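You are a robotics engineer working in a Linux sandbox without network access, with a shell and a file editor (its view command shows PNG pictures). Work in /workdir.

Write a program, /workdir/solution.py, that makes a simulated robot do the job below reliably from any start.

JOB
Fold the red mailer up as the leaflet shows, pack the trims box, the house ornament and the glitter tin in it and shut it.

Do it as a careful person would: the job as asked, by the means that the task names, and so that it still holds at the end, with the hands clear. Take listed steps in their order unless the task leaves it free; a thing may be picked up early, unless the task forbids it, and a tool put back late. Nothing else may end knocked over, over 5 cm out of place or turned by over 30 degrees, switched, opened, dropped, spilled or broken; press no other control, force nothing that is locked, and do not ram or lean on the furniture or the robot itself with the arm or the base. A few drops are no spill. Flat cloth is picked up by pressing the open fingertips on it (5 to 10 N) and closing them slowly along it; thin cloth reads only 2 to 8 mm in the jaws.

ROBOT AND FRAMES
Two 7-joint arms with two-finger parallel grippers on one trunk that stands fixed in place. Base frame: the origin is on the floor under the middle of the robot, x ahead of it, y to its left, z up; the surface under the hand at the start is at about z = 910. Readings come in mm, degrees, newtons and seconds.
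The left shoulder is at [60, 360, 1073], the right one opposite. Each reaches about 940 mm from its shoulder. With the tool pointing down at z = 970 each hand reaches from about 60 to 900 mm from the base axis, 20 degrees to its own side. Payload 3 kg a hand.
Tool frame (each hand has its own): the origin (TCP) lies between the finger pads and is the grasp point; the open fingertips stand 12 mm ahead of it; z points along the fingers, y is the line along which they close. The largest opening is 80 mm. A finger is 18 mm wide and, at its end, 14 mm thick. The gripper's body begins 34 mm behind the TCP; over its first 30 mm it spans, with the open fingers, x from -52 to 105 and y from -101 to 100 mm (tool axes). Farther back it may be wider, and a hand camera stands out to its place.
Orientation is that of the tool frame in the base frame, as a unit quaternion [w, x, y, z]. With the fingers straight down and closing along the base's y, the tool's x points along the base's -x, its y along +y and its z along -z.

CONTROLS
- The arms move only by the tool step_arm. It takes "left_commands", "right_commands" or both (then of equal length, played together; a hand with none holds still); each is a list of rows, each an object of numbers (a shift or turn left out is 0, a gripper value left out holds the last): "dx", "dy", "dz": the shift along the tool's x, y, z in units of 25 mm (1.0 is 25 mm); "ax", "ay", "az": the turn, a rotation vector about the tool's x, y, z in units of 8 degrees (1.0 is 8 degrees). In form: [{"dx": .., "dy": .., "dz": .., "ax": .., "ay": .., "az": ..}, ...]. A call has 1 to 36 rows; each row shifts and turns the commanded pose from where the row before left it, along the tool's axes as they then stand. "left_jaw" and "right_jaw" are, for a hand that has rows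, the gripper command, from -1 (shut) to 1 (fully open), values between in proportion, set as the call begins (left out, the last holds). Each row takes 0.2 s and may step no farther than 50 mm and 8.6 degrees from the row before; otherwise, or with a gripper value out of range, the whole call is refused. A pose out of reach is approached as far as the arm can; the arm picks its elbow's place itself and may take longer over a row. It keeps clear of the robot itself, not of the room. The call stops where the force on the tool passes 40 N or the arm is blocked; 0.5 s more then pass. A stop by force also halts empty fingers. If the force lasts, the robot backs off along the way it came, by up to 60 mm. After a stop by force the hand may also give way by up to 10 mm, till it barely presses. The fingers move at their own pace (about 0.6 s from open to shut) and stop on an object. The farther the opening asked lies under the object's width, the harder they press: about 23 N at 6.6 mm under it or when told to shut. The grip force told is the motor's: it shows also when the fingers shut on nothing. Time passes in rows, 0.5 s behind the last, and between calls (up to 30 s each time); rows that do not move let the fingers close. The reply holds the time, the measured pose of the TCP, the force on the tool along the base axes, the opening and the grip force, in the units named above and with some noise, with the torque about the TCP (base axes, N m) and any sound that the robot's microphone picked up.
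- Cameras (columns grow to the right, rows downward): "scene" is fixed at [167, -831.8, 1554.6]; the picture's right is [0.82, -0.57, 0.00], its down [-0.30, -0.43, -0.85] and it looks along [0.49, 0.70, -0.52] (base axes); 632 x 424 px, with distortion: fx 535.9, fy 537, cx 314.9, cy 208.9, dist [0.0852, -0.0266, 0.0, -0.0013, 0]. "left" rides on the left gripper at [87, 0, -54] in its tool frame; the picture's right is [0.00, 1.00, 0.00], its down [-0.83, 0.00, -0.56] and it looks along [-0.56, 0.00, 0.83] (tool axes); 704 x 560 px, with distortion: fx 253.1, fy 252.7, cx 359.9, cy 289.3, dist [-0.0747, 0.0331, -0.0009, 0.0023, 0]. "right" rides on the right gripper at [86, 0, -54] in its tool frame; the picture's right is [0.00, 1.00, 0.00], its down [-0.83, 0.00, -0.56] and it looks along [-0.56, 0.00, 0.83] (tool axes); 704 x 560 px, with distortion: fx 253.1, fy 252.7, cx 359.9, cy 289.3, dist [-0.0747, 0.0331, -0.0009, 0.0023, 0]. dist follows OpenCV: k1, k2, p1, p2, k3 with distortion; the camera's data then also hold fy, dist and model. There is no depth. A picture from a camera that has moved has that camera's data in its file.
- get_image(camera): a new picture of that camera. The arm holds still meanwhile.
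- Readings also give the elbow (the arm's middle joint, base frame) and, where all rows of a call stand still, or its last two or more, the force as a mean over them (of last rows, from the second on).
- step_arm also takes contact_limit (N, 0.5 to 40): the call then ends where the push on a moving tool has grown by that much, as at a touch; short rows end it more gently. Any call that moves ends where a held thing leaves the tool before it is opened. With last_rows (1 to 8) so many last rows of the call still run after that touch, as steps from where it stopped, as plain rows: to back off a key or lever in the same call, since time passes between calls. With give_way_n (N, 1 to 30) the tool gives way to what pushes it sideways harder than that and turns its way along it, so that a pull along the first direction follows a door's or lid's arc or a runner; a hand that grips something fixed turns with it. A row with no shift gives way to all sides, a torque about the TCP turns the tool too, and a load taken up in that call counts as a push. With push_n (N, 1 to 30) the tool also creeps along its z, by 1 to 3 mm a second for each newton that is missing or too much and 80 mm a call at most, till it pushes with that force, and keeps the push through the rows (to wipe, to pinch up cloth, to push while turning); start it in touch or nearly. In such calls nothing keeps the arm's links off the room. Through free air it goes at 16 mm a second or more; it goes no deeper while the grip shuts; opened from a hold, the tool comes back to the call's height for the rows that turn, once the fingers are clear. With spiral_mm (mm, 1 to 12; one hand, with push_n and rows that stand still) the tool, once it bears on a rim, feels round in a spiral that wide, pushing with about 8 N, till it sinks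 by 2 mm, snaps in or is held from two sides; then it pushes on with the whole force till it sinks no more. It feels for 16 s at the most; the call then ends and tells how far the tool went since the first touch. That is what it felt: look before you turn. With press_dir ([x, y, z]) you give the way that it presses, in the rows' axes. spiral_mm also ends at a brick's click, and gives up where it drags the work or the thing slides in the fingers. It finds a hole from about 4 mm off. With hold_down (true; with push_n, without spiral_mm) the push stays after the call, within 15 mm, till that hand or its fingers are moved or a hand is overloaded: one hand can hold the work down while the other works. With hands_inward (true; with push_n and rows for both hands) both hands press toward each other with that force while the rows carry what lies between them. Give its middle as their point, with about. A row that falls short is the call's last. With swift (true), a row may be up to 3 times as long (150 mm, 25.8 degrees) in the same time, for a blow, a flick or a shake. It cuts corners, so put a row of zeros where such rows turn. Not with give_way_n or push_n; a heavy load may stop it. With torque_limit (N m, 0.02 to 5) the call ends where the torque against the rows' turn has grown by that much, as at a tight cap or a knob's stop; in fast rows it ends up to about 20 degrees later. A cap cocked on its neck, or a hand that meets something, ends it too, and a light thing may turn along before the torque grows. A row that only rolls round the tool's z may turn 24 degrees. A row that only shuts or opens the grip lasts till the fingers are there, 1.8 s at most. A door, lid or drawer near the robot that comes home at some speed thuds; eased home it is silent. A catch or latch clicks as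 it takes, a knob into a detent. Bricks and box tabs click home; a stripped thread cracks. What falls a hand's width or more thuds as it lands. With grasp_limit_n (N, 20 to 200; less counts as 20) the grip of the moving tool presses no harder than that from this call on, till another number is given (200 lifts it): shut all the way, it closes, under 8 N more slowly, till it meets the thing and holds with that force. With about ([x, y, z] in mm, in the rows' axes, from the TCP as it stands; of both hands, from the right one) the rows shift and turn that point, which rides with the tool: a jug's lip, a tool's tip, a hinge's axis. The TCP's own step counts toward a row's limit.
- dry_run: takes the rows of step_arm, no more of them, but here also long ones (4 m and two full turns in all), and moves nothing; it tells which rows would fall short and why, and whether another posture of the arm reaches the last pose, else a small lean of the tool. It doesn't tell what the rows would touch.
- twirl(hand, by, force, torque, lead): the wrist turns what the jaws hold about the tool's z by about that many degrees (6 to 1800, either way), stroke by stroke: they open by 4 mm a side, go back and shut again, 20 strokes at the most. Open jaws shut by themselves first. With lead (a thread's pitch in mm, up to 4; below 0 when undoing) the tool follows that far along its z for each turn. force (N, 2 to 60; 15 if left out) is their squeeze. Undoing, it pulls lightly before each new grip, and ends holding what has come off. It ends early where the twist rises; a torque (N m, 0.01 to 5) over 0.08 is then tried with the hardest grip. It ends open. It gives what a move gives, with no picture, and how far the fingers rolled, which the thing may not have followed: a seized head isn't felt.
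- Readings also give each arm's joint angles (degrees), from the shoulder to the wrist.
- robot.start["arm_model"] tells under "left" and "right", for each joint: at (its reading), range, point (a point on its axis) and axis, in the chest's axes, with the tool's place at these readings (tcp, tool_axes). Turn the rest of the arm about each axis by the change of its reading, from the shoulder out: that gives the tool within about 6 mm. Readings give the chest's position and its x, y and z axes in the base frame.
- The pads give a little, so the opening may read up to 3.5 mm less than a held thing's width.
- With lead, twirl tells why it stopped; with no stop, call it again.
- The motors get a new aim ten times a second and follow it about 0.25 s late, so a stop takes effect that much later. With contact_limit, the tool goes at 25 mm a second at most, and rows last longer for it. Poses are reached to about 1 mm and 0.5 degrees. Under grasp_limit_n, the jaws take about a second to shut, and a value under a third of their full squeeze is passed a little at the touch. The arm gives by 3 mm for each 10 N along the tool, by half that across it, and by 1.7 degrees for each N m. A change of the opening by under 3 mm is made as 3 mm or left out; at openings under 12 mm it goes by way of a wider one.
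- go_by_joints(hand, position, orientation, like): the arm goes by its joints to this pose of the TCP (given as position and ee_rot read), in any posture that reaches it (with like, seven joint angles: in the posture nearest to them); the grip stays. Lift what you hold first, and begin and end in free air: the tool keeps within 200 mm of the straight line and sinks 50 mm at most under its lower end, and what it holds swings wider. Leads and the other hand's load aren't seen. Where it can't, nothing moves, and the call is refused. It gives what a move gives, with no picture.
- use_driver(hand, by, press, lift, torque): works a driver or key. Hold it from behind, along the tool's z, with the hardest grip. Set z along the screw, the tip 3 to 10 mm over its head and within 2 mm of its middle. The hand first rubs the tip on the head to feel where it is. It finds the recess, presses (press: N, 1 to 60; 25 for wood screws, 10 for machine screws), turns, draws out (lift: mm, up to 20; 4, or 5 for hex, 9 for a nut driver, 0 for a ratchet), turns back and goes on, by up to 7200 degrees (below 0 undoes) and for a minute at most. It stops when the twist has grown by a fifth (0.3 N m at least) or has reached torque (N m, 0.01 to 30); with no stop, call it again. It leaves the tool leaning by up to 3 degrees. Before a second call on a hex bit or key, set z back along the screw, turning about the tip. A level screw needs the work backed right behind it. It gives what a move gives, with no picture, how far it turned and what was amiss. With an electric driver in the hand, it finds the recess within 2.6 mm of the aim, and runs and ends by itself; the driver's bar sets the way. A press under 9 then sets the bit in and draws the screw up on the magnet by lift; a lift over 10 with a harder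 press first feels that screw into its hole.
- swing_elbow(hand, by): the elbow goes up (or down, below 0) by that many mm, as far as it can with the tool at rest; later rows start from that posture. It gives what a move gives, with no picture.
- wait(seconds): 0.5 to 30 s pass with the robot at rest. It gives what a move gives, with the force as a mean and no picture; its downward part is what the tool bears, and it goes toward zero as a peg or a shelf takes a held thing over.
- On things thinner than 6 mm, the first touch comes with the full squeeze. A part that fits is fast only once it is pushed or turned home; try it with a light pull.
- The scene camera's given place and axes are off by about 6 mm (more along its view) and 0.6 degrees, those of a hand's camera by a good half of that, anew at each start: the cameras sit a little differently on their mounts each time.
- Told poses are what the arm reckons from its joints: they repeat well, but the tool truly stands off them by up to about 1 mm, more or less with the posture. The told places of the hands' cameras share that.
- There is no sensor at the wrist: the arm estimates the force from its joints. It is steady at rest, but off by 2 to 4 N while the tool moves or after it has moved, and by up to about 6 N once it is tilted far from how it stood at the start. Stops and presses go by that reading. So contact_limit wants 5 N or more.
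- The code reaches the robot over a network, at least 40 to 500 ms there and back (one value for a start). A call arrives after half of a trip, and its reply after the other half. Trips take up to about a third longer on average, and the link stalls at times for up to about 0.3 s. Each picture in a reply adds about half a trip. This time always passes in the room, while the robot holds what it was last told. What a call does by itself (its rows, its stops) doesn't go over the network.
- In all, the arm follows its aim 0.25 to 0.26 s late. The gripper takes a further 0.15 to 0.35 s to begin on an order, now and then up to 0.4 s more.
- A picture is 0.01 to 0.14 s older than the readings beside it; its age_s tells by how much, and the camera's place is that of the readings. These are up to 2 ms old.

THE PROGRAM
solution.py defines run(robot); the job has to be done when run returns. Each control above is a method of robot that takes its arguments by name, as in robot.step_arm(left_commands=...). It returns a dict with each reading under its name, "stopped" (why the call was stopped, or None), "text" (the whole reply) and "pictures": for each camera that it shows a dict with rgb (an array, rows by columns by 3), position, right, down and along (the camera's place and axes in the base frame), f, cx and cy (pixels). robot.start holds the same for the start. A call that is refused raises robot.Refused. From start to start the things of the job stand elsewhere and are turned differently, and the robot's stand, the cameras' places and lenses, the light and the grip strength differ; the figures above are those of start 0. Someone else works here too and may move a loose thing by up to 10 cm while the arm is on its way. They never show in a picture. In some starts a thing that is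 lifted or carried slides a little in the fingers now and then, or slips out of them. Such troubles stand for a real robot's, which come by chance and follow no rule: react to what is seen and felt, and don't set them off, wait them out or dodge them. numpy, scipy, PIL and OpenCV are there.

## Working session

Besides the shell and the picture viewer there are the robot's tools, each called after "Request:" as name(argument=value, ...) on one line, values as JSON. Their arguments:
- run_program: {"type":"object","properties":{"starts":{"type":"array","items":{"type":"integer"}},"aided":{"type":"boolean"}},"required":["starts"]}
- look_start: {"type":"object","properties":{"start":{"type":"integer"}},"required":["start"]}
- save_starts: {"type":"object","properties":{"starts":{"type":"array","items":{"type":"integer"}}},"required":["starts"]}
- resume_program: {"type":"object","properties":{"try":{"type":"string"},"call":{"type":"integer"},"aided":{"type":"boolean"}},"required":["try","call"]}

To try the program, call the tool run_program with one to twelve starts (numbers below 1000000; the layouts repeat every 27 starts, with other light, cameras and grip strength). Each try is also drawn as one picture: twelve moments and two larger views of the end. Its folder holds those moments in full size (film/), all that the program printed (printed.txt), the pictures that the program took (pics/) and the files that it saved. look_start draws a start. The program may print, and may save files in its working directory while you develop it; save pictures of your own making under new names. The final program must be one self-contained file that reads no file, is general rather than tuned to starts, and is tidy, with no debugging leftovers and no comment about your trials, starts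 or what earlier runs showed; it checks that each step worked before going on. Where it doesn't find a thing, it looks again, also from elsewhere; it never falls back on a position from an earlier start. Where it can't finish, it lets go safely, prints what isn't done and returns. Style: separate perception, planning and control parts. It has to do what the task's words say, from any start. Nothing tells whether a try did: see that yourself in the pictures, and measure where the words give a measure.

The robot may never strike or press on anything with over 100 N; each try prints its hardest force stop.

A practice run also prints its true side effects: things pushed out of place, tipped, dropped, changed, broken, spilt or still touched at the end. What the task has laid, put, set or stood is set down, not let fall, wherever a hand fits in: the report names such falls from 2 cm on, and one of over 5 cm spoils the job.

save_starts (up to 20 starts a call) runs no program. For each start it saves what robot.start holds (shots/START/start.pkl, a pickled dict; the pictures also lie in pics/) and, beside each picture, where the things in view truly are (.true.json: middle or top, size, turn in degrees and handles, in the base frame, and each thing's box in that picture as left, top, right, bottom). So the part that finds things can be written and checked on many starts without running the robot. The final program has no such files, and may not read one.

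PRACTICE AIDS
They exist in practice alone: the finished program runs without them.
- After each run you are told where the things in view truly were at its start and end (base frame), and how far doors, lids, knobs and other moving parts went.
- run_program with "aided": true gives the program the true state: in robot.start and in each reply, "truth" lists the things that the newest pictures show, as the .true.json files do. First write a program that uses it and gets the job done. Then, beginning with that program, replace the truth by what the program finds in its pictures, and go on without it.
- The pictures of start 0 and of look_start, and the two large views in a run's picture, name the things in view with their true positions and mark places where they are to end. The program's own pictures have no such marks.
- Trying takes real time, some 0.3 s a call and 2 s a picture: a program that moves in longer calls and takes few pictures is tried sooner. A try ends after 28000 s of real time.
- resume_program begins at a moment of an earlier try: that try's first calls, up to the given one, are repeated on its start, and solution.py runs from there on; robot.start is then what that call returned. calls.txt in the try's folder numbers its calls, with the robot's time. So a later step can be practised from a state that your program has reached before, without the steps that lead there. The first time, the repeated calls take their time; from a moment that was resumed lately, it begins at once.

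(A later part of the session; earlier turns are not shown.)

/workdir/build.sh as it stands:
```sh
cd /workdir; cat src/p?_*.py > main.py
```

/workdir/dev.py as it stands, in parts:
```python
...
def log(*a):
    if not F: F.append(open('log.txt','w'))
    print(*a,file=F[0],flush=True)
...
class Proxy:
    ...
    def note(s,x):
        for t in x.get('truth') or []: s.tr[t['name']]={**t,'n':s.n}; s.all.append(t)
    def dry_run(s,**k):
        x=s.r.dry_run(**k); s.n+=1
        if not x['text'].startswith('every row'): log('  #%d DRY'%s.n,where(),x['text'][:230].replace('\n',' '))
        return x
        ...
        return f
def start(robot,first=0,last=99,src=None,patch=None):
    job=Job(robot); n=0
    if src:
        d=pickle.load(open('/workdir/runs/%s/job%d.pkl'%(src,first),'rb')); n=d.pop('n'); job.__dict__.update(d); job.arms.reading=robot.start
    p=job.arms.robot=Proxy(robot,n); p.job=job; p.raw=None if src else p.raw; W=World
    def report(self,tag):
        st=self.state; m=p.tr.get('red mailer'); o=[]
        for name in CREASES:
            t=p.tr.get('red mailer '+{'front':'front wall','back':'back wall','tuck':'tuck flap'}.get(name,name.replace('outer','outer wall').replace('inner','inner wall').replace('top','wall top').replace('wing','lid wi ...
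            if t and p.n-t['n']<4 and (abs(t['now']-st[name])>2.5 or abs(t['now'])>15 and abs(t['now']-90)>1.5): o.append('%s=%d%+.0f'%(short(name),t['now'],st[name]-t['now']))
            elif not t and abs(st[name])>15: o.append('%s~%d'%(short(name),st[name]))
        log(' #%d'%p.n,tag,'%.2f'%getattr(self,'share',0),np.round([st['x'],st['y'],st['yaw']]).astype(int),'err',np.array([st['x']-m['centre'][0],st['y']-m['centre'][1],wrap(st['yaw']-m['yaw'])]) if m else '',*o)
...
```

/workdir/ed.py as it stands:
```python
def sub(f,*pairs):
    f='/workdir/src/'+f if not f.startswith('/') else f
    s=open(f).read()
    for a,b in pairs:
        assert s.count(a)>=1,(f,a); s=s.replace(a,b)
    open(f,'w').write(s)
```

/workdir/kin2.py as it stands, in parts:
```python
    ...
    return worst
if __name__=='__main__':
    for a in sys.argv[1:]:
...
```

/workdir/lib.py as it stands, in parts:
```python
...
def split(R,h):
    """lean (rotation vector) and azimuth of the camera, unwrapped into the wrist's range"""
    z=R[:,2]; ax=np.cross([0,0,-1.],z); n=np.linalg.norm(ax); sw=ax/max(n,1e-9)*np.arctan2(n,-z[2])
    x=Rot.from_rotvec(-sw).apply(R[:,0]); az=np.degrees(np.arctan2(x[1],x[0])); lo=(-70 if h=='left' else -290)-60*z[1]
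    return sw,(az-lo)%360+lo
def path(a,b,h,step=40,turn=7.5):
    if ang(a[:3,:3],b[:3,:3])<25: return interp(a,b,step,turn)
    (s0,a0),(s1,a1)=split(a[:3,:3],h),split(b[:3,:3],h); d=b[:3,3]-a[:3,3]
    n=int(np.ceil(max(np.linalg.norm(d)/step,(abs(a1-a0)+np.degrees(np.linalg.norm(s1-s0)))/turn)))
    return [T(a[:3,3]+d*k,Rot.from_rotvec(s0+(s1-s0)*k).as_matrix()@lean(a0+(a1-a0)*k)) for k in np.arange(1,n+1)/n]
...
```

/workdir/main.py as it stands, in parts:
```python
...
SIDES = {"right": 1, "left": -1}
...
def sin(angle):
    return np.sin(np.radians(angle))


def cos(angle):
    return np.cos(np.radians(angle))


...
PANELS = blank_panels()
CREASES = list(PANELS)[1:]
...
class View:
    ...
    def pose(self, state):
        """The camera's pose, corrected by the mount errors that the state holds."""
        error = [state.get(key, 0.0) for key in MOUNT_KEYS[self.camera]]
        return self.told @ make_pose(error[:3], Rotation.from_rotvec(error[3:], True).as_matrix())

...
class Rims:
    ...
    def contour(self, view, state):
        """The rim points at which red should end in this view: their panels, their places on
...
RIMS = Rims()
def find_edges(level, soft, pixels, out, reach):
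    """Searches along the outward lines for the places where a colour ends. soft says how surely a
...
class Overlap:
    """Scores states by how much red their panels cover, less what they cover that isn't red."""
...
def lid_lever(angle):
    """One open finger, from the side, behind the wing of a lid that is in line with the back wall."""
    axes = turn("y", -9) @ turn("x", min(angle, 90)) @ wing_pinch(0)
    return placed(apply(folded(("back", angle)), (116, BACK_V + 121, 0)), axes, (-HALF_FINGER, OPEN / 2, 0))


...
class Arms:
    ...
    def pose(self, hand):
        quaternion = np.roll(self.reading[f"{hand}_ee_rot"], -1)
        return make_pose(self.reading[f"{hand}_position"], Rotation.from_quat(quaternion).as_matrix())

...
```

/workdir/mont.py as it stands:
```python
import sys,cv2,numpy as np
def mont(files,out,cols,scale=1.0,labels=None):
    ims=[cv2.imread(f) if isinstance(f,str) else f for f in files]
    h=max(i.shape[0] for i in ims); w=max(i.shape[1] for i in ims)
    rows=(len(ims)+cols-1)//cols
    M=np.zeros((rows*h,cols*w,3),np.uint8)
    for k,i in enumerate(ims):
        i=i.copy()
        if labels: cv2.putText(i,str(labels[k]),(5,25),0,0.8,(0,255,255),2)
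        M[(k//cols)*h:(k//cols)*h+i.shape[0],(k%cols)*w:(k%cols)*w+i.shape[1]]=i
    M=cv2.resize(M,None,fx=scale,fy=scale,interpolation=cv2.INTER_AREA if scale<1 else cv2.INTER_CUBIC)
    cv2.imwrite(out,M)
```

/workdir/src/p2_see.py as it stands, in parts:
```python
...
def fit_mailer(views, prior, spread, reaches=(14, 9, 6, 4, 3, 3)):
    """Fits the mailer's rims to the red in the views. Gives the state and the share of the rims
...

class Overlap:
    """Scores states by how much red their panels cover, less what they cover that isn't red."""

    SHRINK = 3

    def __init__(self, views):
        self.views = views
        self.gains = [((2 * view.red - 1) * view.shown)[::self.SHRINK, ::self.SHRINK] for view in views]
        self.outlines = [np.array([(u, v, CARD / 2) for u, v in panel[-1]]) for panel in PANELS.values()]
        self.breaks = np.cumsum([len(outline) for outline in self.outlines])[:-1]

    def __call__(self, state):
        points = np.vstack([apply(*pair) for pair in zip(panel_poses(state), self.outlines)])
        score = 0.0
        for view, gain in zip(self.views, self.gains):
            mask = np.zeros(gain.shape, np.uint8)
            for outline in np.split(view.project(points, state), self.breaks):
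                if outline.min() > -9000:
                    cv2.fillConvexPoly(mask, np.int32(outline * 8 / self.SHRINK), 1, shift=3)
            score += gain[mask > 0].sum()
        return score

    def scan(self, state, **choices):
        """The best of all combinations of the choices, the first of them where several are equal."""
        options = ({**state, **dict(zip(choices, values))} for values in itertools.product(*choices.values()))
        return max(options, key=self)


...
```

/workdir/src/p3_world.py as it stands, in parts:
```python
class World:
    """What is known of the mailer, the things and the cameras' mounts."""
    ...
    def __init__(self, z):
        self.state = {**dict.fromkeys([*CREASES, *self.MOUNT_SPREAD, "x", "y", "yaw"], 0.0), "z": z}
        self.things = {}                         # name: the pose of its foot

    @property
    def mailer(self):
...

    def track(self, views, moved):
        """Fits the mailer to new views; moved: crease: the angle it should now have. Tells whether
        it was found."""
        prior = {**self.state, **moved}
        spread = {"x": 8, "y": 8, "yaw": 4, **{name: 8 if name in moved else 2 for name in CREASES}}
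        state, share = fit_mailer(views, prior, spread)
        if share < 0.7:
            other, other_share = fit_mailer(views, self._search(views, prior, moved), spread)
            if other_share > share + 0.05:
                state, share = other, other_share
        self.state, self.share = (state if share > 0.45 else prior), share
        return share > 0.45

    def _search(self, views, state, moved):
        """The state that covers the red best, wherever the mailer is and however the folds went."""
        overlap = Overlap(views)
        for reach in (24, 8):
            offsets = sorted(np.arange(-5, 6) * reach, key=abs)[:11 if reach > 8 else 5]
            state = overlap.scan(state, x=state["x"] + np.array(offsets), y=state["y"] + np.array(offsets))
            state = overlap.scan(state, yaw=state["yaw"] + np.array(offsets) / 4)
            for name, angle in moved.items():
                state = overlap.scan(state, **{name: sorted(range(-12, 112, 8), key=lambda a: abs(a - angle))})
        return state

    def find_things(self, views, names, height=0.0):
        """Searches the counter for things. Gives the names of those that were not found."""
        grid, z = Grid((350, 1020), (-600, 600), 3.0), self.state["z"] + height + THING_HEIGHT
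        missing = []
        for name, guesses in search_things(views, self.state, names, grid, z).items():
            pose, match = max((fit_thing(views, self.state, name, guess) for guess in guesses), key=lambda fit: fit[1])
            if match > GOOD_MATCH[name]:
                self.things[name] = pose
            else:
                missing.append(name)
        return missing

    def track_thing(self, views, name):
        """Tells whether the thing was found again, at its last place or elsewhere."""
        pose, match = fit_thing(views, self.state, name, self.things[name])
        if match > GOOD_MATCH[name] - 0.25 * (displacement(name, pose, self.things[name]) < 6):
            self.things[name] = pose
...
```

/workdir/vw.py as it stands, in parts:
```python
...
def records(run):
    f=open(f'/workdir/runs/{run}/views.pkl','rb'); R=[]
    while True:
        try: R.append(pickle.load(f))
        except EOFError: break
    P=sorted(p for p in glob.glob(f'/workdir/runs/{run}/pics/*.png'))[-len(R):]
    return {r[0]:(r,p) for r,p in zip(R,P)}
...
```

```bash
cd /workdir; cat vw.py ed.py t15.py; sed -n '/^== 8/,$p' runs/091_start7/log.txt | cut -c1-170 | tail -42; ls runs/091_start7 | head -30; du -sh runs
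```

```text
"""vw.views(run) -> {call: (View, state, things, truth)} from a dev run"""
import pickle,glob,numpy as np
from PIL import Image
from main import *
def records(run):
    f=open(f'/workdir/runs/{run}/views.pkl','rb'); R=[]
    while True:
        try: R.append(pickle.load(f))
        except EOFError: break
    P=sorted(p for p in glob.glob(f'/workdir/runs/{run}/pics/*.png'))[-len(R):]
    return {r[0]:(r,p) for r,p in zip(R,P)}
def view(rec):
    (n,c,pic,rd,st,th,tr),p=rec
    class Rb: start=rd
    return Arms(Rb).view(c,{**pic,'rgb':np.array(Image.open(p).convert('RGB'))}),st,th,tr
def sub(f,*pairs):
    f='/workdir/src/'+f if not f.startswith('/') else f
    s=open(f).read()
    for a,b in pairs:
        assert s.count(a)>=1,(f,a); s=s.replace(a,b)
    open(f,'w').write(s)
import vw,sys
from main import *
from mont import mont
np.set_printoptions(precision=1,suppress=True,linewidth=200)
R=vw.records('091_start7'); ims=[]
for n,name in ((28,'trims box'),(450,'trims box'),(47,'glitter tin'),(474,'house ornament'),(494,'house ornament'),(502,'house ornament')):
    v,st,th,tr=vw.view(R[n]); t=[t for t in tr if t['name']==name][0]; rd=R[n][0][3]
    tool=make_pose(rd['right_position'],Rotation.from_quat(np.roll(rd['right_ee_rot'],-1)).as_matrix())
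    print(n,name,apply(inverse(tool),t['centre']),t['tilt'],t['yaw'],yaw_of(tool))
    im=np.ascontiguousarray(np.clip(v.rgb*(0.6+0.4*v.shown[...,None]),0,255).astype(np.uint8)[:,:,::-1])
    P=flat_pose(*t['centre'],t['yaw']); cv2.polylines(im,[np.int32(v.project(apply(P,[(x,y,9) for x,y in THINGS[name]]),st))],True,(0,255,255))
    ims.append(im)
mont(ims,'view/a.png',3,.7)
== 9 pack the house ornament call 458 t=666
  .#460 t=668 stand_by>travel:1483 l p[ 430  389 1190] F[1 0 0] w29.6 lwt=89 liw=90 bw=89 low=89 lbe=89 fw=89 lfe=89 rwt=87 | [ -3 -34  -1 134  -1  80  -4]
  .#462 t=675 park>pick_up:1516 r p[ 499 -269 1018] F[0 1 1] w70.6 rwt=87 rfe=89 row=89 | [-50 -42  67 149  36  42  25]
 #463 house ornament True [ 511 -279   54] err (array([ 0.5,  1.8,  0. , -0.4]), 0) [382.9 -52.9   9. ]
  .#465 t=676 park>pick_up:1520 r p[ 506 -275  958] F[ 1 -1  2] w70.6 rfe=89 row=89 rwt=87 riw=91 | [-59 -35  79 151  38  29  26]
  .#466 t=678 park>pick_up:1521 r p[ 512 -280  926] F[0 0 0] w70.6 rfe=89 row=89 riw=91 rwt=87 | [-68 -32  89 151  39  24  26]
  .#467 t=680 park>pick_up:1522 r p[ 512 -280  926] F[1 0 0] w49.4 rfe=89 row=89 riw=91 rwt=87 | [-68 -32  89 151  39  24  26]
  .#468 t=681 park>pick_up:1523 r p[ 508 -276  957] F[1 1 0] w49.4 rfe=89 row=89 rwt=87 riw=91 | [-59 -35  80 151  38  30  26]
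  .#471 t=690 park>carry:1541 r p[ 479 -138 1095] F[0 1 0] w49.4 rwt=87 rfe=89 row=89 riw=91 rbe=89 fw=89 | [ -18  -10   46  122   -2   76 -116]
  .#473 t=695 park>carry:1541 r p[ 522 -216  956] F[1 2 1] w49.4 rfe=89 row=89 rwt=87 riw=91 rbe=89 | [ -18   10   39  124  -15   68 -195]
 #474 load house ornament [ 0.7 12.   0.6] [ 1.7 -0.4 -1.4]
  .#475 t=697 pack>park:1561 r p[ 516 -220  929] F[1 0 1] w49.4 rfe=89 row=89 riw=91 rwt=87 rbe=89 | [ -17   12   38  126  -17   64 -194]
  .#476 t=698 pack>park:1562 r p[ 516 -220  929] F[1 0 1] w70.6 rfe=89 row=89 riw=91 rwt=87 rbe=89 | [ -17   12   38  126  -17   64 -194]
  .#478 t=700 pack>park:1564 r p[ 529 -208 1019] F[0 1 1] w70.6 rwt=87 row=89 rfe=89 riw=91 rbe=89 | [ -17    6   39  118  -12   76 -198]
 #479 house ornament True [ 517 -220  -46] err (array([ 0.2,  0.3,  0. , -0.1]), 0) [322.  -46.6   9. ]
  .#481 t=702 stand_by>travel:1483 l p[ 431  390 1190] F[0 1 2] w29.6 rwt=87 row=89 rfe=89 riw=91 rbe=89 | [ -3 -34  -1 134  -1  80  -4]
  .#482 t=704 pack>pick_up:1516 r p[ 519 -218 1024] F[0 2 1] w70.6 rwt=87 rfe=89 row=89 riw=91 | [ -19   -6   37  130    1   61 -207]
 #483 house ornament True [ 517 -220  -46] err (array([ 0.3,  0.2,  0. , -0.2]), 0) [322.  -46.6   9. ]
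  .#485 t=705 pack>pick_up:1520 r p[ 516 -220  962] F[1 1 1] w70.6 rfe=89 row=89 rwt=87 riw=91 rbe=89 | [ -19    0   37  135   -4   52 -203]
  .#486 t=706 pack>pick_up:1521 r p[ 515 -222  929] F[0 1 1] w70.6 rfe=89 row=89 riw=91 rwt=87 rbe=89 | [ -19    4   36  136   -8   47 -201]
  .#487 t=708 pack>pick_up:1522 r p[ 515 -222  929] F[1 1 1] w49.3 rfe=89 row=89 riw=91 rwt=87 rbe=89 | [ -19    4   36  137   -8   47 -201]
  .#488 t=710 pack>pick_up:1523 r p[ 516 -221  962] F[ 1  0 -2] w49.3 rfe=89 row=89 rwt=87 riw=91 rbe=89 | [ -19    0   36  135   -4   52 -204]
  .#490 t=718 pack>carry:1541 r p[ 478 -139 1094] F[0 0 0] w49.3 rwt=87 rfe=89 row=89 riw=91 rbe=89 fw=89 | [-44 -41  63 132  37  68 -29]
  .#492 t=722 pack>carry:1541 r p[ 535   82 1030] F[ 0  1 -1] w49.3 fw=89 rwt=87 rfe=89 riw=91 row=89 bw=89 lwt=89 rbe=89 | [-73 -50  99 101  50  69  14]
 #493 pack>check_place 0.75 [566 103 -90] err [0.8 2.  0. ] rt=87+2 ri=91-1
 #494 load house ornament [2.2 2.9 0.8] [ 2.2 -0.8  0.9]
  .#496 t=724 pack:1841 r p[ 571   68 1023] F[0 1 1] w49.3 rwt=87 bw=89 riw=91 row=89 rbe=89 fw=89 rfe=89 lwt=89 | [-85 -60 102  83  37  84  19]
  .#498 t=726 pack:1842 r p[572  57 942] F[1 1 2] w49.3 riw=91 row=89 rbe=89 rfe=89 bw=89 rwt=87 fw=89 liw=90 lbe=89 | [-84 -64 106  90  41  74  17]
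  .#499 t=728 pack:1843 r p[572  59 941] F[1 0 1] w56.3 riw=91 row=89 rbe=89 bw=89 rfe=89 rwt=87 fw=89 liw=90 lbe=89 | [-84 -64 106  90  41  74  18]
  .#501 t=731 pack:1845 r p[ 572   69 1031] F[0 1 0] w56.3 rwt=87 bw=89 riw=91 row=89 rbe=89 fw=89 rfe=89 lwt=89 | [-85 -59 102  83  37  83  18]
 #502 house ornament True [570  53  90] err (array([-0.2,  0.9,  0. ,  0.2]), 0) [50.2  7.5 12. ]
== 10 pack the glitter tin call 502 t=731
  .#504 t=732 stand_by>travel:1483 l p[ 430  390 1190] F[0 0 1] w29.6 rwt=87 bw=89 riw=91 row=89 rbe=89 fw=89 rfe=89 lwt=89 | [ -3 -34  -1 134  -1  80  -4]
  .#506 t=738 pack>pick_up:1516 r p[ 771 -196 1024] F[0 1 1] w70.2 rbe=89 rwt=87 row=89 riw=91 lwt=89 rfe=89 | [-123  -50  115   81   47   70  -10]
 #507 glitter tin True [ 778 -197   44] err (array([ 0.3,  2.1,  0. , 29.2]), 0) [302.  214.5   9. ]
  .#509 t=739 pack>pick_up:1520 r p[ 774 -197  962] F[1 0 0] w70.2 rbe=89 row=89 rwt=87 riw=91 rfe=89 lwt=89 | [-124  -54  118   83   51   65  -11]
  .#510 t=741 pack>pick_up:1521 r p[ 777 -197  929] F[0 1 0] w70.2 rbe=89 row=89 riw=91 rwt=87 lwt=89 rfe=89 | [-125  -57  120   83   52   63  -11]
  .#511 t=743 pack>pick_up:1522 r p[ 777 -197  930] F[0 0 0] w50.1 rbe=89 row=89 riw=91 rwt=87 lwt=89 rfe=89 | [-125  -57  120   83   52   63  -11]
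  .#512 t=744 pack>pick_up:1523 r p[ 775 -197  962] F[ 0  2 -1] w50.1 rbe=89 row=89 rwt=87 riw=91 rfe=89 lwt=89 | [-124  -55  118   82   51   66  -10]
  .#514 t=746 pack>carry:1541 r p[ 646 -171 1019] F[ 2  1 -1] w28.2 rwt=87 rbe=89 row=89 riw=91 rfe=89 bw=89 | [-93 -39 101 111  43  60  -8]
  #514 pack>carry:1541 stopped in row 8 (right hand): the held thing left the tool; the commanded pose is now the measured one
== FAILED pack the glitter tin
calls.txt
film
film.png
job0.pkl
job1.pkl
job10.pkl
job2.pkl
job3.pkl
job4.pkl
job5.pkl
job6.pkl
job7.pkl
job8.pkl
job9.pkl
log.txt
pics
printed.txt
solution.py
survey.pkl
views.pkl
1.5G	runs
```

```bash
cd /workdir; python - <<'E'
import ed
ed.sub('/workdir/dev.py',("def start(robot,first=0,last=99,src=None,patch=None):","def start(robot,first=0,last=99,src=None,patch=None,at=None,call=None):"),
("%(src,first),'rb')); n=d.pop('n'); job.__dict__.update(d); job.arms.reading=robot.start","%(src,first if at is None else at),'rb')); n=d.pop('n'); job.__dict__.update(d); job.arms.reading=robot.start\n        if call: n=call; job.arms.aim={h:job.arms.pose(h) for h in SIDES}"),
("""        for t in x.get('truth') or []: s.tr[t['name']]={**t,'n':s.n}; s.all.append(t)""",
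"""        for t in x.get('truth') or []:
            o=s.tr.get(t['name'])
            if o and 'centre' in t and 'now' not in t and np.linalg.norm(np.subtract(t['centre'],o['centre']))>12: log('  .#%d MOVED'%s.n,t['name'],np.round([*o['centre'],o['yaw']]).astype(int),'->',np.round([*t['centre'],t['yaw'],t.get('tilt',0)]).astype(int),'since',o['n'])
            s.tr[t['name']]={**t,'n':s.n}; s.all.append(t)"""))
E
cat > solution.py <<'E'
import sys; sys.path.insert(0,'/workdir')
import dev
def run(robot): dev.start(robot,first=11,src='091_start7',at=10)
E
```

```text
(no output)
```

Request:
resume_program(try="091_start7", call=502, aided=true)

```text
start 7: the program ran to its end; ended at 897 s after 101 calls; force stops 0; side effects: none; picture: runs/092_start7/film.png
truly, at the start (base frame, mm): red mailer middle [662.0, 98.0, 911.0], turned -70.0 degrees; trims box middle [624.0, -204.0, 919.0], turned -88.0 degrees; red mailer inside top [666.0, 100.0, 913.0], turned -70.0 degrees; house ornament middle [511.0, -281.0, 919.0], turned 54.0 degrees; glitter tin middle [800.0, -138.0, 919.0], turned -178.0 degrees; red mailer left wall top middle [605.0, 258.0, 911.0], turned to 0.0 degrees (shut 90.0, open 0.0); red mailer left outer wall middle [617.0, 223.0, 911.0], turned to -0.0 degrees (shut 90.0, open 0.0); red mailer left inner wall middle [592.0, 293.0, 911.0], turned to 0.0 degrees (shut 90.0, open 0.0); red mailer left back ear middle [703.0, 240.0, 911.0], turned to 0.0 degrees (shut 90.0, open 0.0); dishwasher tablet middle [620.0, 360.0, 917.0], turned -66.0 degrees; red mailer left front ear middle [540.0, 181.0, 911.0], turned to -0.0 degrees (shut 90.0, open 0.0); snowy tree middle [565.0, -357.0, 957.0], turned -90.0 degrees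; dishwasher tablet middle [635.0, 420.0, 917.0], turned -78.0 degrees; window wall middle [442.0, -390.0, 949.0], turned -135.0 degrees; window wall middle [472.0, -420.0, 949.0], turned -135.0 degrees; red mailer left lid wing middle [788.0, 263.0, 911.0], turned to 0.0 degrees (shut 90.0, open 0.0)
truly, at the end (base frame, mm): red mailer middle [565.0, 99.0, 911.0], turned -91.0 degrees; trims box middle [572.0, 151.0, 922.0], turned -90.0 degrees; red mailer inside top [569.0, 99.0, 913.0], turned -91.0 degrees; house ornament middle [570.0, 49.0, 922.0], turned 90.0 degrees; glitter tin middle [778.0, -199.0, 919.0], turned -165.0 degrees; red mailer right lid wing middle [586.0, 12.0, 1028.0], turned to 91.7 degrees (shut 90.0, open 0.0); red mailer left lid wing middle [588.0, 191.0, 1028.0], turned to 78.2 degrees (shut 90.0, open 0.0); red mailer tuck flap middle [579.0, 99.0, 1099.0], turned to 52.3 degrees (shut 90.0, open 0.0); red mailer right wall top middle [564.0, 4.0, 980.0], turned to 87.6 degrees (shut 90.0, open 0.0); red mailer left wall top middle [566.0, 194.0, 979.0], turned to 93.8 degrees (shut 90.0, open 0.0); red mailer right outer wall middle [564.0, 0.0, 946.0], turned to 89.6 degrees (shut 90.0, open 0.0); red mailer right inner wall middle [564.0, 7.0, 946.0], turned to 91.8 degrees (shut 90.0, open 0.0); red mailer left outer wall middle [566.0, 197.0, 946.0], turned to 89.6 degrees (shut 90.0, open 0.0); red mailer left inner wall middle [566.0, 190.0, 946.0], turned to 85.6 degrees (shut 90.0, open 0.0); red mailer lid middle [612.0, 98.0, 1032.0], turned to 6.8 degrees (shut 90.0, open 0.0); red mailer front wall middle [510.0, 99.0, 945.0], turned to 89.5 degrees (shut 90.0, open 0.0)
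truly, parts that move: red mailer left wall top turns from 90 (shut) to 0 (open) degrees: 0 at the start, 0 to 99.1 on the way, 93.8 at the end; red mailer left outer wall turns from 90 (shut) to 0 (open) degrees: -0 at the start, -0 to 90.4 on the way, 89.6 at the end; red mailer left inner wall turns from 90 (shut) to 0 (open) degrees: 0 at the start, 0 to 107.4 on the way, 85.6 at the end; red mailer left back ear turns from 90 (shut) to 0 (open) degrees: 0 at the start, -23.8 to 131.5 on the way, 89.5 at the end; red mailer left front ear turns from 90 (shut) to 0 (open) degrees: -0 at the start, -28.5 to 123.4 on the way, 89.5 at the end; red mailer left lid wing turns from 90 (shut) to 0 (open) degrees: 0 at the start, -0.3 to 169.5 on the way, 78.2 at the end; red mailer right front ear turns from 90 (shut) to 0 (open) degrees: -0 at the start, -28.5 to 131.1 on the way, 89.5 at the end; red mailer right outer wall turns from 90 (shut) to 0 (open) degrees: -0 at the start, -2.1 to 90.2 on the way, 89.6 at the end
```

```bash
cd /workdir; cat runs/092_start7/printed.txt | tail -5; cut -c1-200 runs/092_start7/log.txt | sed 's/ | .*//' | sed -E 's/ (row|low|rfe|lfe|rbe|lbe|riw|liw|rwt|lwt)=[0-9]+//g' | tail -62
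```

```text
  .#516 t=749 hold_front>shut_on_card:1400 r p[510  45 964] F[0 1 1] w2.9 fw=89 bw=89
  .#518 t=752 fold_wing>approach:1371 l p[ 480  342 1094] F[0 0 3] w80.0 fw=89 bw=89
  .#520 t=754 fold_wing>approach:1373 l p[ 643  280 1031] F[0 3 2] w80.0 fw=89 bw=89
  .#522 t=762 fold_wing:1856 l p[ 623  203 1034] F[-2  2  1] w80.0 llw=169 fw=88
  .#524 t=766 fold_wing:1856 l p[ 570  289 1052] F[2 1 1] w80.0 fw=89 llw=90 bw=88
  .#525 t=768 fold_wing>let_go:1413 r p[510  44 964] F[0 2 1] w29.8 fw=89 llw=90 bw=89
  .#526 t=769 fold_wing>let_go:1414 r p[ 509   44 1024] F[1 0 0] w29.8 fw=89 llw=90
  .#528 MOVED dishwasher tablet [620 360 917 -66] -> [635 420 917 -78   0] since 528
  .#528 t=773 look>retire:1379 r p[ 455  -57 1146] F[-1 -1  0] w29.8 llw=90
  .#530 t=776 look>retire:1379 l p[ 455  263 1144] F[2 2 1] w80.0 llw=90
 #532 fold_wing>look 0.90 [565 102 -90] err [ 0.   1.2 -0. ] rt=87+2 ri=91-1
== 12 fold the right wing call 532 t=776
  .#533 t=778 look>retire:1379 r p[ 456  -57 1145] F[1 0 0] w29.8 llw=90
  .#534 t=779 look>retire:1379 l p[ 455  263 1144] F[1 2 2] w80.0 llw=90
 #536 fold_wing>look 0.91 [565 102 -90] err [ 0.   1.1 -0. ] rt=87+2 ri=91-1
  .#538 MOVED dishwasher tablet [635 420 917 -78] -> [620 360 917 -66   0] since 528
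  .#538 t=782 hold_front>approach:1371 l p[ 480  342 1094] F[0 1 1] w35.8 llw=90
  .#540 t=784 hold_front>approach:1373 l p[ 510  160 1032] F[0 2 1] w35.8 llw=90 fw=89 bw=89
 #541 hold_front>check_place 0.65 [567 100 -88] err [ 1.6 -1.1  1.7] rt=87+2
  .#543 t=786 fold_wing>hold_front:1408 l p[509 160 964] F[2 1 2] w35.8 fw=89 llw=83 bw=89
  .#544 t=788 hold_front>shut_on_card:1400 l p[510 161 964] F[1 1 2] w2.9 fw=89 llw=83 bw=89
  .#546 t=790 fold_wing>approach:1371 r p[ 480 -138 1096] F[0 1 0] w80.0 fw=89 llw=83 bw=89
  .#548 t=793 fold_wing>approach:1373 r p[ 644  -76 1033] F[1 0 0] w80.0 fw=89 llw=83 bw=89
  .#550 t=801 fold_wing:1856 r p[ 624    2 1034] F[-2 -1  0] w80.0 rlw=172 fw=88 l=-7
  .#552 t=805 fold_wing:1856 r p[ 569  -84 1052] F[1 0 0] w80.0 fw=89 rlw=91 llw=71 bw=88
  .#553 t=806 fold_wing>let_go:1413 l p[510 160 964] F[2 1 1] w29.8 fw=89 rlw=91 llw=71 bw=89
  .#554 t=807 fold_wing>let_go:1414 l p[ 508  160 1024] F[-1  0  1] w29.8 llw=71 fw=89 rlw=91
  .#556 t=810 look>retire:1379 r p[ 455  -56 1145] F[ 0 -1 -1] w80.0 llw=71 fw=89 bw=89
  .#558 t=814 look>retire:1379 l p[ 456  262 1145] F[1 2 2] w29.8 llw=71 rlw=91
 #560 fold_wing>look 0.84 [564 102 -90] err [ 0.5  1.7 -0.3] rw=91-0 rt=87+2 ri=91-1 lw=71+19
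== 13 shut the lid call 560 t=814
  .#562 t=821 shut_lid>approach:1371 l p[ 483  342 1096] F[1 2 3] w69.8 rlw=91 llw=71
  .#564 t=823 shut_lid>approach:1373 l p[ 566  208 1012] F[2 2 3] w69.8 llw=78 bw=89 fw=89
  .#566 t=826 shut_lid>approach:1371 r p[ 478 -138 1094] F[0 0 0] w49.9 llw=78 bw=89 fw=89
  .#568 t=828 shut_lid>approach:1373 r p[ 611  102 1176] F[-1 -1  0] w49.9 llw=78 bw=89 fw=89 rlw=91
 #569 shut_lid>check_place 0.83 [564  99 -90] err [ 0.3 -0.3 -0.3] rw=91-1 lw=78+12
  .#570 t=830 hold_down>press:1281 l p[565 208 994] F[1 2 4] w69.8 llw=78 bw=89 fw=89 rlw=91
  .#571 t=832 hold_down>press:1284 l p[566 208 989] F[ 0  2 21] w69.8 llw=78 bw=89 fw=89 rlw=91
  .#572 t=833 hold_down>press:1286 l p[566 209 989] F[ 0  1 21] w69.8 llw=78 bw=89 fw=89 rlw=91
  .#573 t=834 shut_lid:1870 r p[ 622  101 1128] F[0 1 0] w49.9 llw=78 bw=89 fw=89 rlw=91
  .#574 t=836 shut_lid:1871 r p[ 617  101 1128] F[0 0 0] w6.7 llw=78 bw=89 fw=89 rlw=91
  .#576 t=839 shut_lid:1872 r p[ 598  101 1098] F[-2 -2  5] w7.2 tf=75 llw=78 l=-5 rlw=91 bw=87 fw=89
  .#578 t=841 shut_lid:1873 r p[ 593  101 1114] F[ 1 -1 -1] w6.2 tf=40 llw=78 rlw=91 bw=89 fw=89
  #578 shut_lid:1873 stopped in row 7 (right hand): the held thing left the tool; the commanded pose is now the measured one
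  .#579 t=843 shut_lid:1873 r p[ 593  102 1118] F[0 0 0] w6.1 tf=36 llw=78 rlw=91 bw=89 fw=89
  .#580 t=844 shut_lid>let_go:1413 r p[ 592  102 1117] F[ 0 -1  0] w30.1 tf=36 llw=78 rlw=91 bw=89 fw=89
  .#581 t=846 shut_lid>let_go:1414 r p[ 563  102 1151] F[0 0 0] w30.1 llw=78 tf=36 bw=89 fw=89 rlw=91
  .#583 t=850 shut_lid:1877 r p[ 612  116 1126] F[ 0 -1  1] w0.0 tf=36 llw=78 bw=89 fw=89 rlw=91
  .#585 t=858 shut_lid:1878 r p[ 514  117 1012] F[ 1 -2  1] w0.0 llw=78 fw=89 l=5 tf=52 bw=91 rlw=91
  .#586 t=861 shut_lid:1878 r p[509 117 992] F[ 1 -4  1] w0.0 llw=78 fw=89 l=5 bw=90
  .#587 t=863 shut_lid:1879 r p[495 118 993] F[ 0 -2  1] w0.0 llw=78 fw=89 l=5 bw=90
  .#588 t=865 shut_lid:1881 r p[ 449  118 1007] F[ 0 -3  1] w0.0 llw=78 fw=89 l=5 bw=90 tf=52
  .#589 t=867 shut_lid>ease_off:1293 l p[565 208 999] F[1 2 1] w69.8 llw=78 fw=89 l=5 bw=90 tf=52
  .#591 t=868 shut_lid:1883 l p[ 565  278 1028] F[1 2 2] w69.8 fw=89 llw=78 tf=52
  .#593 t=872 shut_lid:1884 r p[ 555  103 1046] F[ 0 -1  0] w0.0 l=3 tf=50 llw=78 rlw=91 fw=89 bw=90
  .#595 t=880 shut_lid:1885 r p[ 538  104 1001] F[-1 -2 16] w0.0 fw=89 l=15 llw=78 tf=65 bw=90 rlw=91
  .#597 t=882 shut_lid:1886 r p[ 538  102 1081] F[ 1  0 -2] w0.0 tf=52 l=6 llw=78 rlw=91 fw=89
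  .#599 MOVED dishwasher tablet [620 360 917 -66] -> [635 420 917 -78   0] since 599
  .#599 t=889 look>retire:1379 r p[ 454  -57 1144] F[ 0 -2 -2] w0.0 llw=78 l=6 rlw=91 tf=52
  .#601 t=896 look>retire:1379 l p[ 456  263 1144] F[0 2 1] w69.8 rlw=91 llw=78 tf=52
 #603 shut_lid>look 0.71 [565 100 -91] err [0.1 1.4 0.4] t=52+36 rw=91-0 rt=87+2 ri=91-1 lw=78+12 lt=93-4 li=85+5
== END call 603 t=896
```

View /workdir/runs/092_start7/film.png

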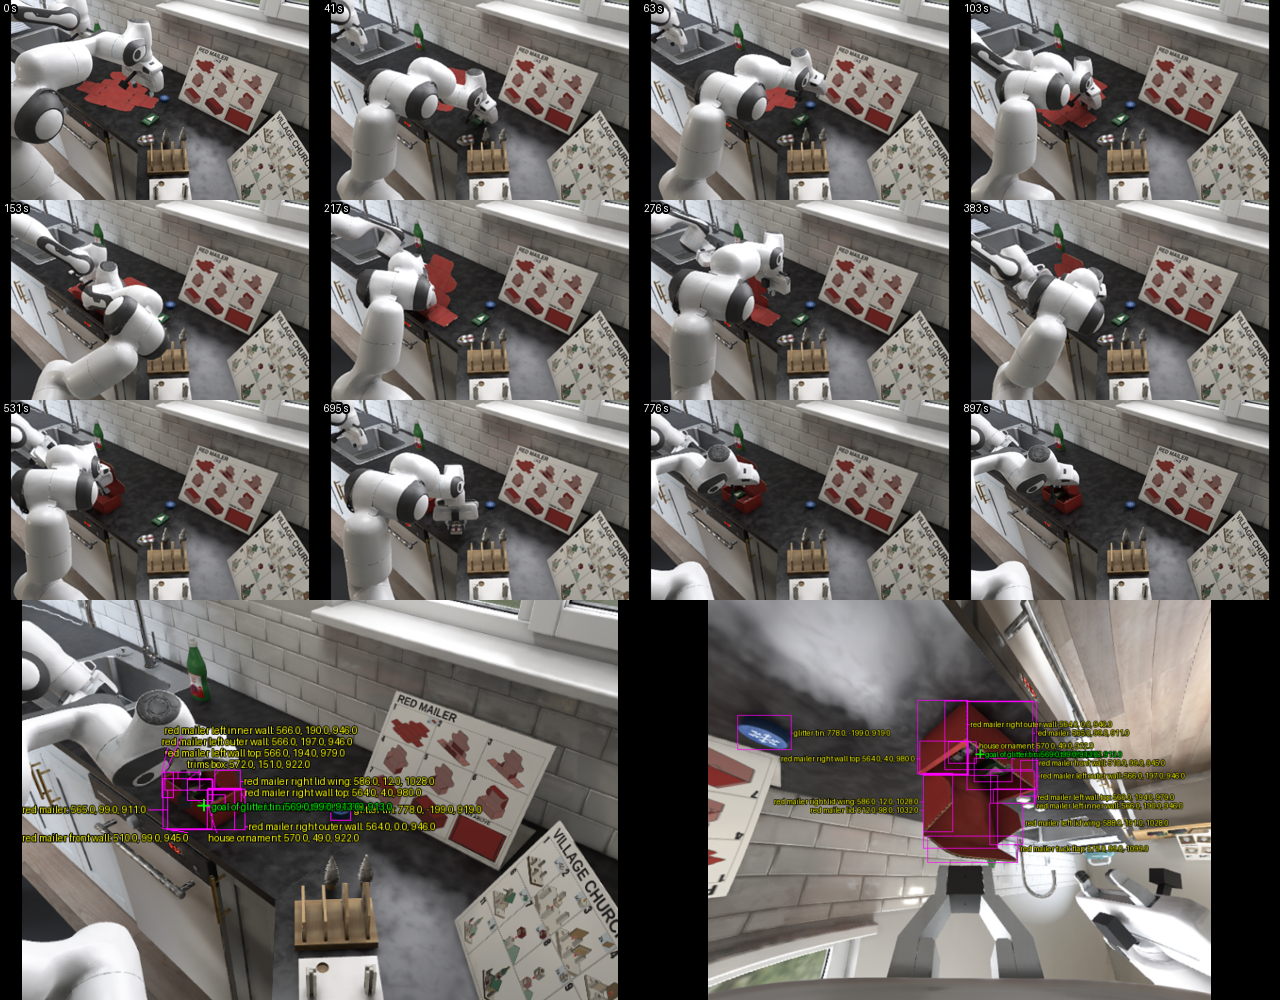

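```bash
cd /workdir; cat > t16.py <<'E'
import vw,sys,re,time
from main import *
np.set_printoptions(precision=1,suppress=True,linewidth=200)
def tname(name): return 'red mailer '+{'front':'front wall','back':'back wall','tuck':'tuck flap'}.get(name,name.replace('outer','outer wall').replace('inner','inner wall').replace('top','wall top').replace('wing','lid wing'))
short=lambda n:''.join(w[0] for w in n.split())
def looks(run):
    """(call, views, prior state, true state, names with truth)"""
    R=vw.records(run); out=[]
    for l in open(f'runs/{run}/log.txt'):
        m=re.match(r' #(\d+) \S*>look ',l)
        if not m: continue
        n=int(m.group(1)); ks=[k for k in (n-2,n-1,n) if k in R][-2:]
        V=[vw.view(R[k]) for k in ks]; st=dict(V[0][1]); T={t['name']:t for v in V for t in v[3] or []}
        nxt=[k for k in sorted(R) if k>n]; true=dict(R[nxt[0]][0][4]) if nxt else dict(st)
        names=[c for c in CREASES if tname(c) in T]
        true.update({c:T[tname(c)]['now'] for c in names})
        out.append((n,[v[0] for v in V],st,true,names))
    return out
def edge_score(views,state):
    s=0
    for view in views:
        _,_,pixels,out=RIMS.contour(view,state)
        if len(pixels):
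            off=find_edges(view.red_level,view.red,pixels,out,3)
            s+=(np.nan_to_num(np.exp(-off**2/6))-0.45).sum()
    return s
if __name__=='__main__':
  for run in sys.argv[1:]:
    for n,V,st,true,names in looks(run):
        O=Overlap(V); o=[]; t=time.time()
        for c in CREASES:
            if 'top' in c or 'inner' in c or true[c]<10 and c not in('lid',): continue
            if ('ear' in c and true[c.split()[0]+' outer']>60): continue
            A=np.arange(-12,125,3.); E=np.array([edge_score(V,{**true,c:a}) for a in A]); W=np.array([O({**true,c:a}) for a in A])
            S=E+0.1*W; far=np.abs(A-true[c])>10
            o.append('%s%s=%d:%+d/%+d/%+d(%d)'%(short(c),'' if c in names else '?',true[c],A[E.argmax()]-true[c],A[W.argmax()]-true[c],A[S.argmax()]-true[c],S[~far].max()-S[far].max()))
        print(run[-6:],n,*o,'%.0fs'%(time.time()-t))
E
python t16.py 091_start7 092_start7 091_start2
```

```text
start7 96 l?=0:+0/+0/+0(220) 1s
start7 130 f=82:-1/+1/-1(88) l?=0:+0/+0/+0(218) 2s
start7 193 f=81:+0/-15/+0(92) b?=82:-1/+1/+1(210) l=1:+1/+1/+1(114) 3s
start7 209 f=80:+0/-23/+0(69) b?=80:+0/+0/+0(251) l?=1:-1/+1/-1(120) 3s
start7 255 f=79:-1/+1/-1(63) b?=76:-1/+1/-1(171) l?=0:+0/+0/+0(118) lfe=66:+0/-45/+0(8) lbe=67:-1/+8/-1(12) 4s
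start7 301 f=78:+0/-18/+0(41) b?=77:+0/+0/+0(195) l?=0:+0/+0/+0(123) rfe=69:+0/-57/+0(6) rbe=68:+0/+6/+0(14) lfe=66:+0/-3/+0(7) lbe=66:+0/+5/+0(13) 6s
start7 367 f?=87:+0/+0/+0(24) b?=91:-1/+1/-1(161) l=1:-1/+1/-1(107) ro=89:+0/+0/+0(33) lfe=65:+3/-47/+3(2) lbe=66:+0/+5/+0(13) 6s
start7 435 f?=88:+1/+16/+1(18) b?=88:+1/+1/+1(152) l?=0:+0/+2/+0(98) ro=89:+0/+0/+0(27) lo=89:+0/+3/+0(34) 4s
start7 508 f?=88:+1/+13/+1(24) b?=88:+1/+1/+1(183) l?=0:+0/+2/+0(134) ro=89:+0/+0/+0(30) lo=89:+0/+0/+0(34) 4s
start7 532 f?=88:+1/+13/+1(26) b?=88:+1/+1/+1(172) l?=0:+0/+0/+0(158) ro=89:-2/+0/-2(30) lw=90:+0/+8/+0(16) lo=89:+0/+0/+0(36) 6s
start7 536 f?=88:+1/+16/+1(24) b?=88:+1/+1/+1(180) l?=0:+0/+0/+0(162) ro=89:+0/+0/+0(34) lw=90:+0/+8/+0(17) lo=89:+0/+0/+0(38) 6s
start7 560 f?=88:+1/+1/+1(24) b?=89:+0/+0/+0(240) l?=-1:-1/-1/-1(152) rw=91:+1/+4/+1(12) ro=89:-2/+0/-2(33) lw=71:+1/+10/+1(4) lo=89:+0/+0/+0(34) 6s
start7 603 f?=88:+1/+1/+1(18) b?=89:+6/+6/+6(129) l?=-1:+10/+10/+10(-50) t=52:+13/+19/+13(-37) rw=91:-1/-13/-1(3) ro=89:-2/+0/-2(33) lw=78:+8/-3/+8(4) lo=89:+0/+3/+0(20) 6s
start2 39 l?=0:+0/+0/+0(220) 1s
start2 73 f=84:+0/-6/+0(78) l?=0:+0/+0/+0(220) 1s
start2 136 f=83:+0/-14/+0(71) b?=82:+1/+1/+1(225) l=1:+1/+1/+1(134) 3s
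start2 152 f=82:-1/-4/-1(64) b?=80:+0/+0/+0(271) l?=1:-1/+1/-1(125) 3s
start2 199 f=81:+0/-6/+0(52) b?=76:+1/+1/+1(177) l?=0:+0/+2/+0(116) lfe=71:+3/-26/+3(4) lbe=71:+1/+4/+1(15) 4s
start2 245 f=80:+0/-20/+0(26) b?=77:+0/+0/+0(219) l?=0:+0/+0/+0(118) rfe=68:+0/-53/+0(6) rbe=71:+0/+6/+0(11) lfe=71:+0/-53/+0(6) lbe=70:+1/+13/+1(13) 5s
start2 315 f=87:+0/+2/+0(5) b?=90:+0/+2/+0(162) l=0:+0/+2/+0(104) ro=89:-2/+0/-2(32) lfe=71:-2/-38/-2(1) lbe=70:+1/+13/+1(7) 4s
start2 332 f?=105:-15/-15/-15(-23) b?=87:+0/+2/+0(173) l?=0:+0/+3/+0(106) ro=89:-2/+0/+0(33) lfe=71:-2/-77/-2(0) lbe=70:+1/+7/+1(10) 4s
```

```bash
cd /workdir; python - <<'E'
import ed
s=open('src/p3_world.py').read()
a=s.index("    def track(self, views, moved):"); b=s.index("    def find_things(")
s=s[:a]+'''    def track(self, views, moved):
        """Measures the mailer anew; moved: crease: the angle it should now have. Tells whether it
        was found."""
        prior = {**self.state, **moved}
        state, share = self._measure_folds(views, *self.locate(views, prior, moved))
        if share < 0.7:
            folds = {name: state[name] for name in CREASES}
            other = self._measure_folds(views, *self.locate(views, {**prior, **folds}, moved))
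            state, share = max((state, share), other, key=lambda fit: fit[1])
        self.state, self.share = (state if share > 0.55 else prior), share
        return share > 0.55

    def locate(self, views, prior, moved=()):
        """The mailer's state, near the prior one or shifted, and the share of its rims found."""
        fit = self._fit(views, prior, moved)
        if fit[1] < 0.75:
            overlap, state = Overlap(views), prior
            for step, count in ((24, 11), (8, 5)):
                offsets = np.array(sorted(np.arange(-5, 6) * step, key=abs)[:count])
                state = overlap.scan(state, x=state["x"] + offsets, y=state["y"] + offsets)
                state = overlap.scan(state, yaw=state["yaw"] + offsets / 4)
            other = self._fit(views, state, moved)
            if other[1] > fit[1] + 0.05:
                return other
        return fit

    def _fit(self, views, prior, moved):
        spread = {name: 8 if name in moved else 2 for name in CREASES if name not in self.locked}
        return fit_mailer(views, prior, {"x": 8, "y": 8, "yaw": 4, **spread})

    def _measure_folds(self, views, state, share):
        """Tries every angle for the creases whose panels don't clearly show where the state has them."""
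        overlap, angles, changed = Overlap(views), np.arange(-15.0, 127, 3), []
        expected, found = rim_support(views, state)
        for index, name in enumerate(CREASES, 1):
            if name in self.locked or found[index] > 0.6 * expected[index] + 2:
                continue
            options = [{**state, name: angle} for angle in (state[name], *angles)]
            scores = np.array([np.dot((-0.45, 1), rim_support(views, option)).sum() + overlap(option) / 10
                               for option in options])
            if scores.max() > scores[0] + 2.5:
                state = options[scores.argmax()]
                expected, found = rim_support(views, state)
                changed.append(name)
        return self._fit(views, state, changed) if changed else (state, share)

'''+s[b:]
s=s.replace("        self.things = {}                         # name: the pose of its foot\n","        self.things = {}                         # name: the pose of its foot\n        self.locked = set()                      # creases that can't move any more\n")
open('src/p3_world.py','w').write(s)
ed.sub('p2_see.py',("class Overlap:",'''def rim_support(views, state):
    """For each panel, how many of its rim points should show in the views, and how many do."""
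    support = np.zeros((2, len(PANELS)))
    for view in views:
        panel, _, pixels, out = RIMS.contour(view, state)
        if len(panel):
            hits = np.nan_to_num(np.exp(-find_edges(view.red_level, view.red, pixels, out, 3) ** 2 / 6))
            support += np.bincount(panel, minlength=len(PANELS)), np.bincount(panel, hits, len(PANELS))
    return support


class Overlap:'''))
E
bash build.sh
cat > t17.py <<'E'
from t16 import *
import random
rng=np.random.default_rng(int(sys.argv[2])); mode=sys.argv[1]
for run in sys.argv[3:]:
    for n,V,st,true,names in looks(run):
        W=World(910.); W.state=dict(true); exp={}
        for s in SIDES:
            if true[s+' inner']>80: W.locked|={f'{s} {k}' for k in('outer','top','inner','front ear','back ear')}|{'front'}; W.state['front']=88
        loose=[c for c in CREASES if c not in W.locked and 'top' not in c and 'inner' not in c]
        if 'p' in mode:
            a=rng.uniform(0,360); r=rng.uniform(30,100); W.state['x']+=r*cos(a); W.state['y']+=r*sin(a); W.state['yaw']+=rng.uniform(-20,20)
        if 'a' in mode:
            c=rng.choice(loose); exp={c:0 if true[c]>40 else 80}
        t=time.time(); ok=W.track(V,exp)
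        print(run[-6:],n,ok,'%.2f'%W.share,*map(short,exp),np.array([W.state[k]-true[k] for k in('x','y','yaw')]),*['%s=%d%+d'%(short(c),true[c],W.state[c]-true[c]) for c in CREASES if abs(W.state[c]-true[c])>4],'%.1fs'%(time.time()-t))
E
(python t17.py n 0 091_start7 092_start7 > o1.txt &  python t17.py pa 0 091_start7 092_start7 091_start2 > o2.txt; wait); cat o1.txt; echo; cat o2.txt
```

```text
start7 96 True 0.94 [0. 0. 0.] 4.6s
start7 130 True 0.91 [ 0.  0. -0.] 3.7s
start7 193 True 0.88 [-0.1 -0.1  0. ] 3.7s
start7 209 True 0.87 [-0. -0. -0.] 3.7s
start7 255 True 0.87 [ 0. -0. -0.] 4.9s
start7 301 True 0.89 [ 0.   0.1 -0. ] 3.7s
start7 367 True 0.90 [-0.3  0.1 -0.1] 3.7s
start7 435 True 0.86 [ 0.2  0.  -0.1] 2.5s
start7 508 True 0.86 [ 0.2 -0.  -0.1] 1.4s
start7 532 True 0.87 [ 0.2  0.1 -0. ] 2.2s
start7 536 True 0.88 [ 0.2  0.1 -0.1] 1.7s
start7 560 True 0.89 [ 0.2 -0.1 -0.1] 0.9s
start7 603 True 0.86 [ 0.9 -1.6 -0.5] l=-1+4 0.9s

start7 96 True 0.94 f [-0.1 -0.   0. ] 5.2s
start7 130 True 0.91 f [ 0.  0. -0.] 3.8s
start7 193 True 0.88 t [-0.1 -0.1  0. ] 4.7s
start7 209 True 0.88 lbe [-0. -0.  0.] 3.8s
start7 255 False 0.34 f [ -5.4 -42.   14.5] f=79-79 25.5s
start7 301 True 0.88 rw [ 0.  0. -0.] 3.6s
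start7 367 True 0.91 t [-0.3  0.1 -0.1] 3.5s
start7 435 True 0.86 rw [ 0.2  0.  -0. ] 2.7s
start7 508 True 0.87 rw [ 0.2  0.  -0. ] 2.0s
start7 532 True 0.56 l [0.3 0.2 0. ] b=88-53 l=0+76 t=1-6 rw=0+26 lw=90-42 11.1s
start7 536 True 0.88 b [ 0.2  0.1 -0.1] 2.5s
start7 560 True 0.89 lw [ 0.2 -0.1 -0.1] 2.0s
start7 603 True 0.61 l [ 0.8 -1.4 -0.4] b=89-19 l=-1+43 t=52-26 rw=91-32 lw=78-20 10.7s
start2 39 True 0.95 lw [ 0. -0. -0.] 5.2s
start2 73 True 0.94 lbe [ 0. -0. -0.] 3.7s
start2 136 True 0.92 lw [-0.1 -0.   0. ] 3.8s
start2 152 True 0.94 lbe [-0. -0.  0.] 3.8s
start2 199 True 0.86 f [ 0.2 -0.4  0.1] ro=0-7 rt=0+16 20.4s
start2 245 True 0.94 lw [ 0.  0. -0.] 3.8s
start2 315 True 0.60 l [0.  0.1 0. ] b=90-63 l=0+83 rw=-1+50 lw=0+26 12.4s
start2 332 True 0.85 rw [0.4 0.1 0.1] f=105-17 lfe=71-72 3.6s
```

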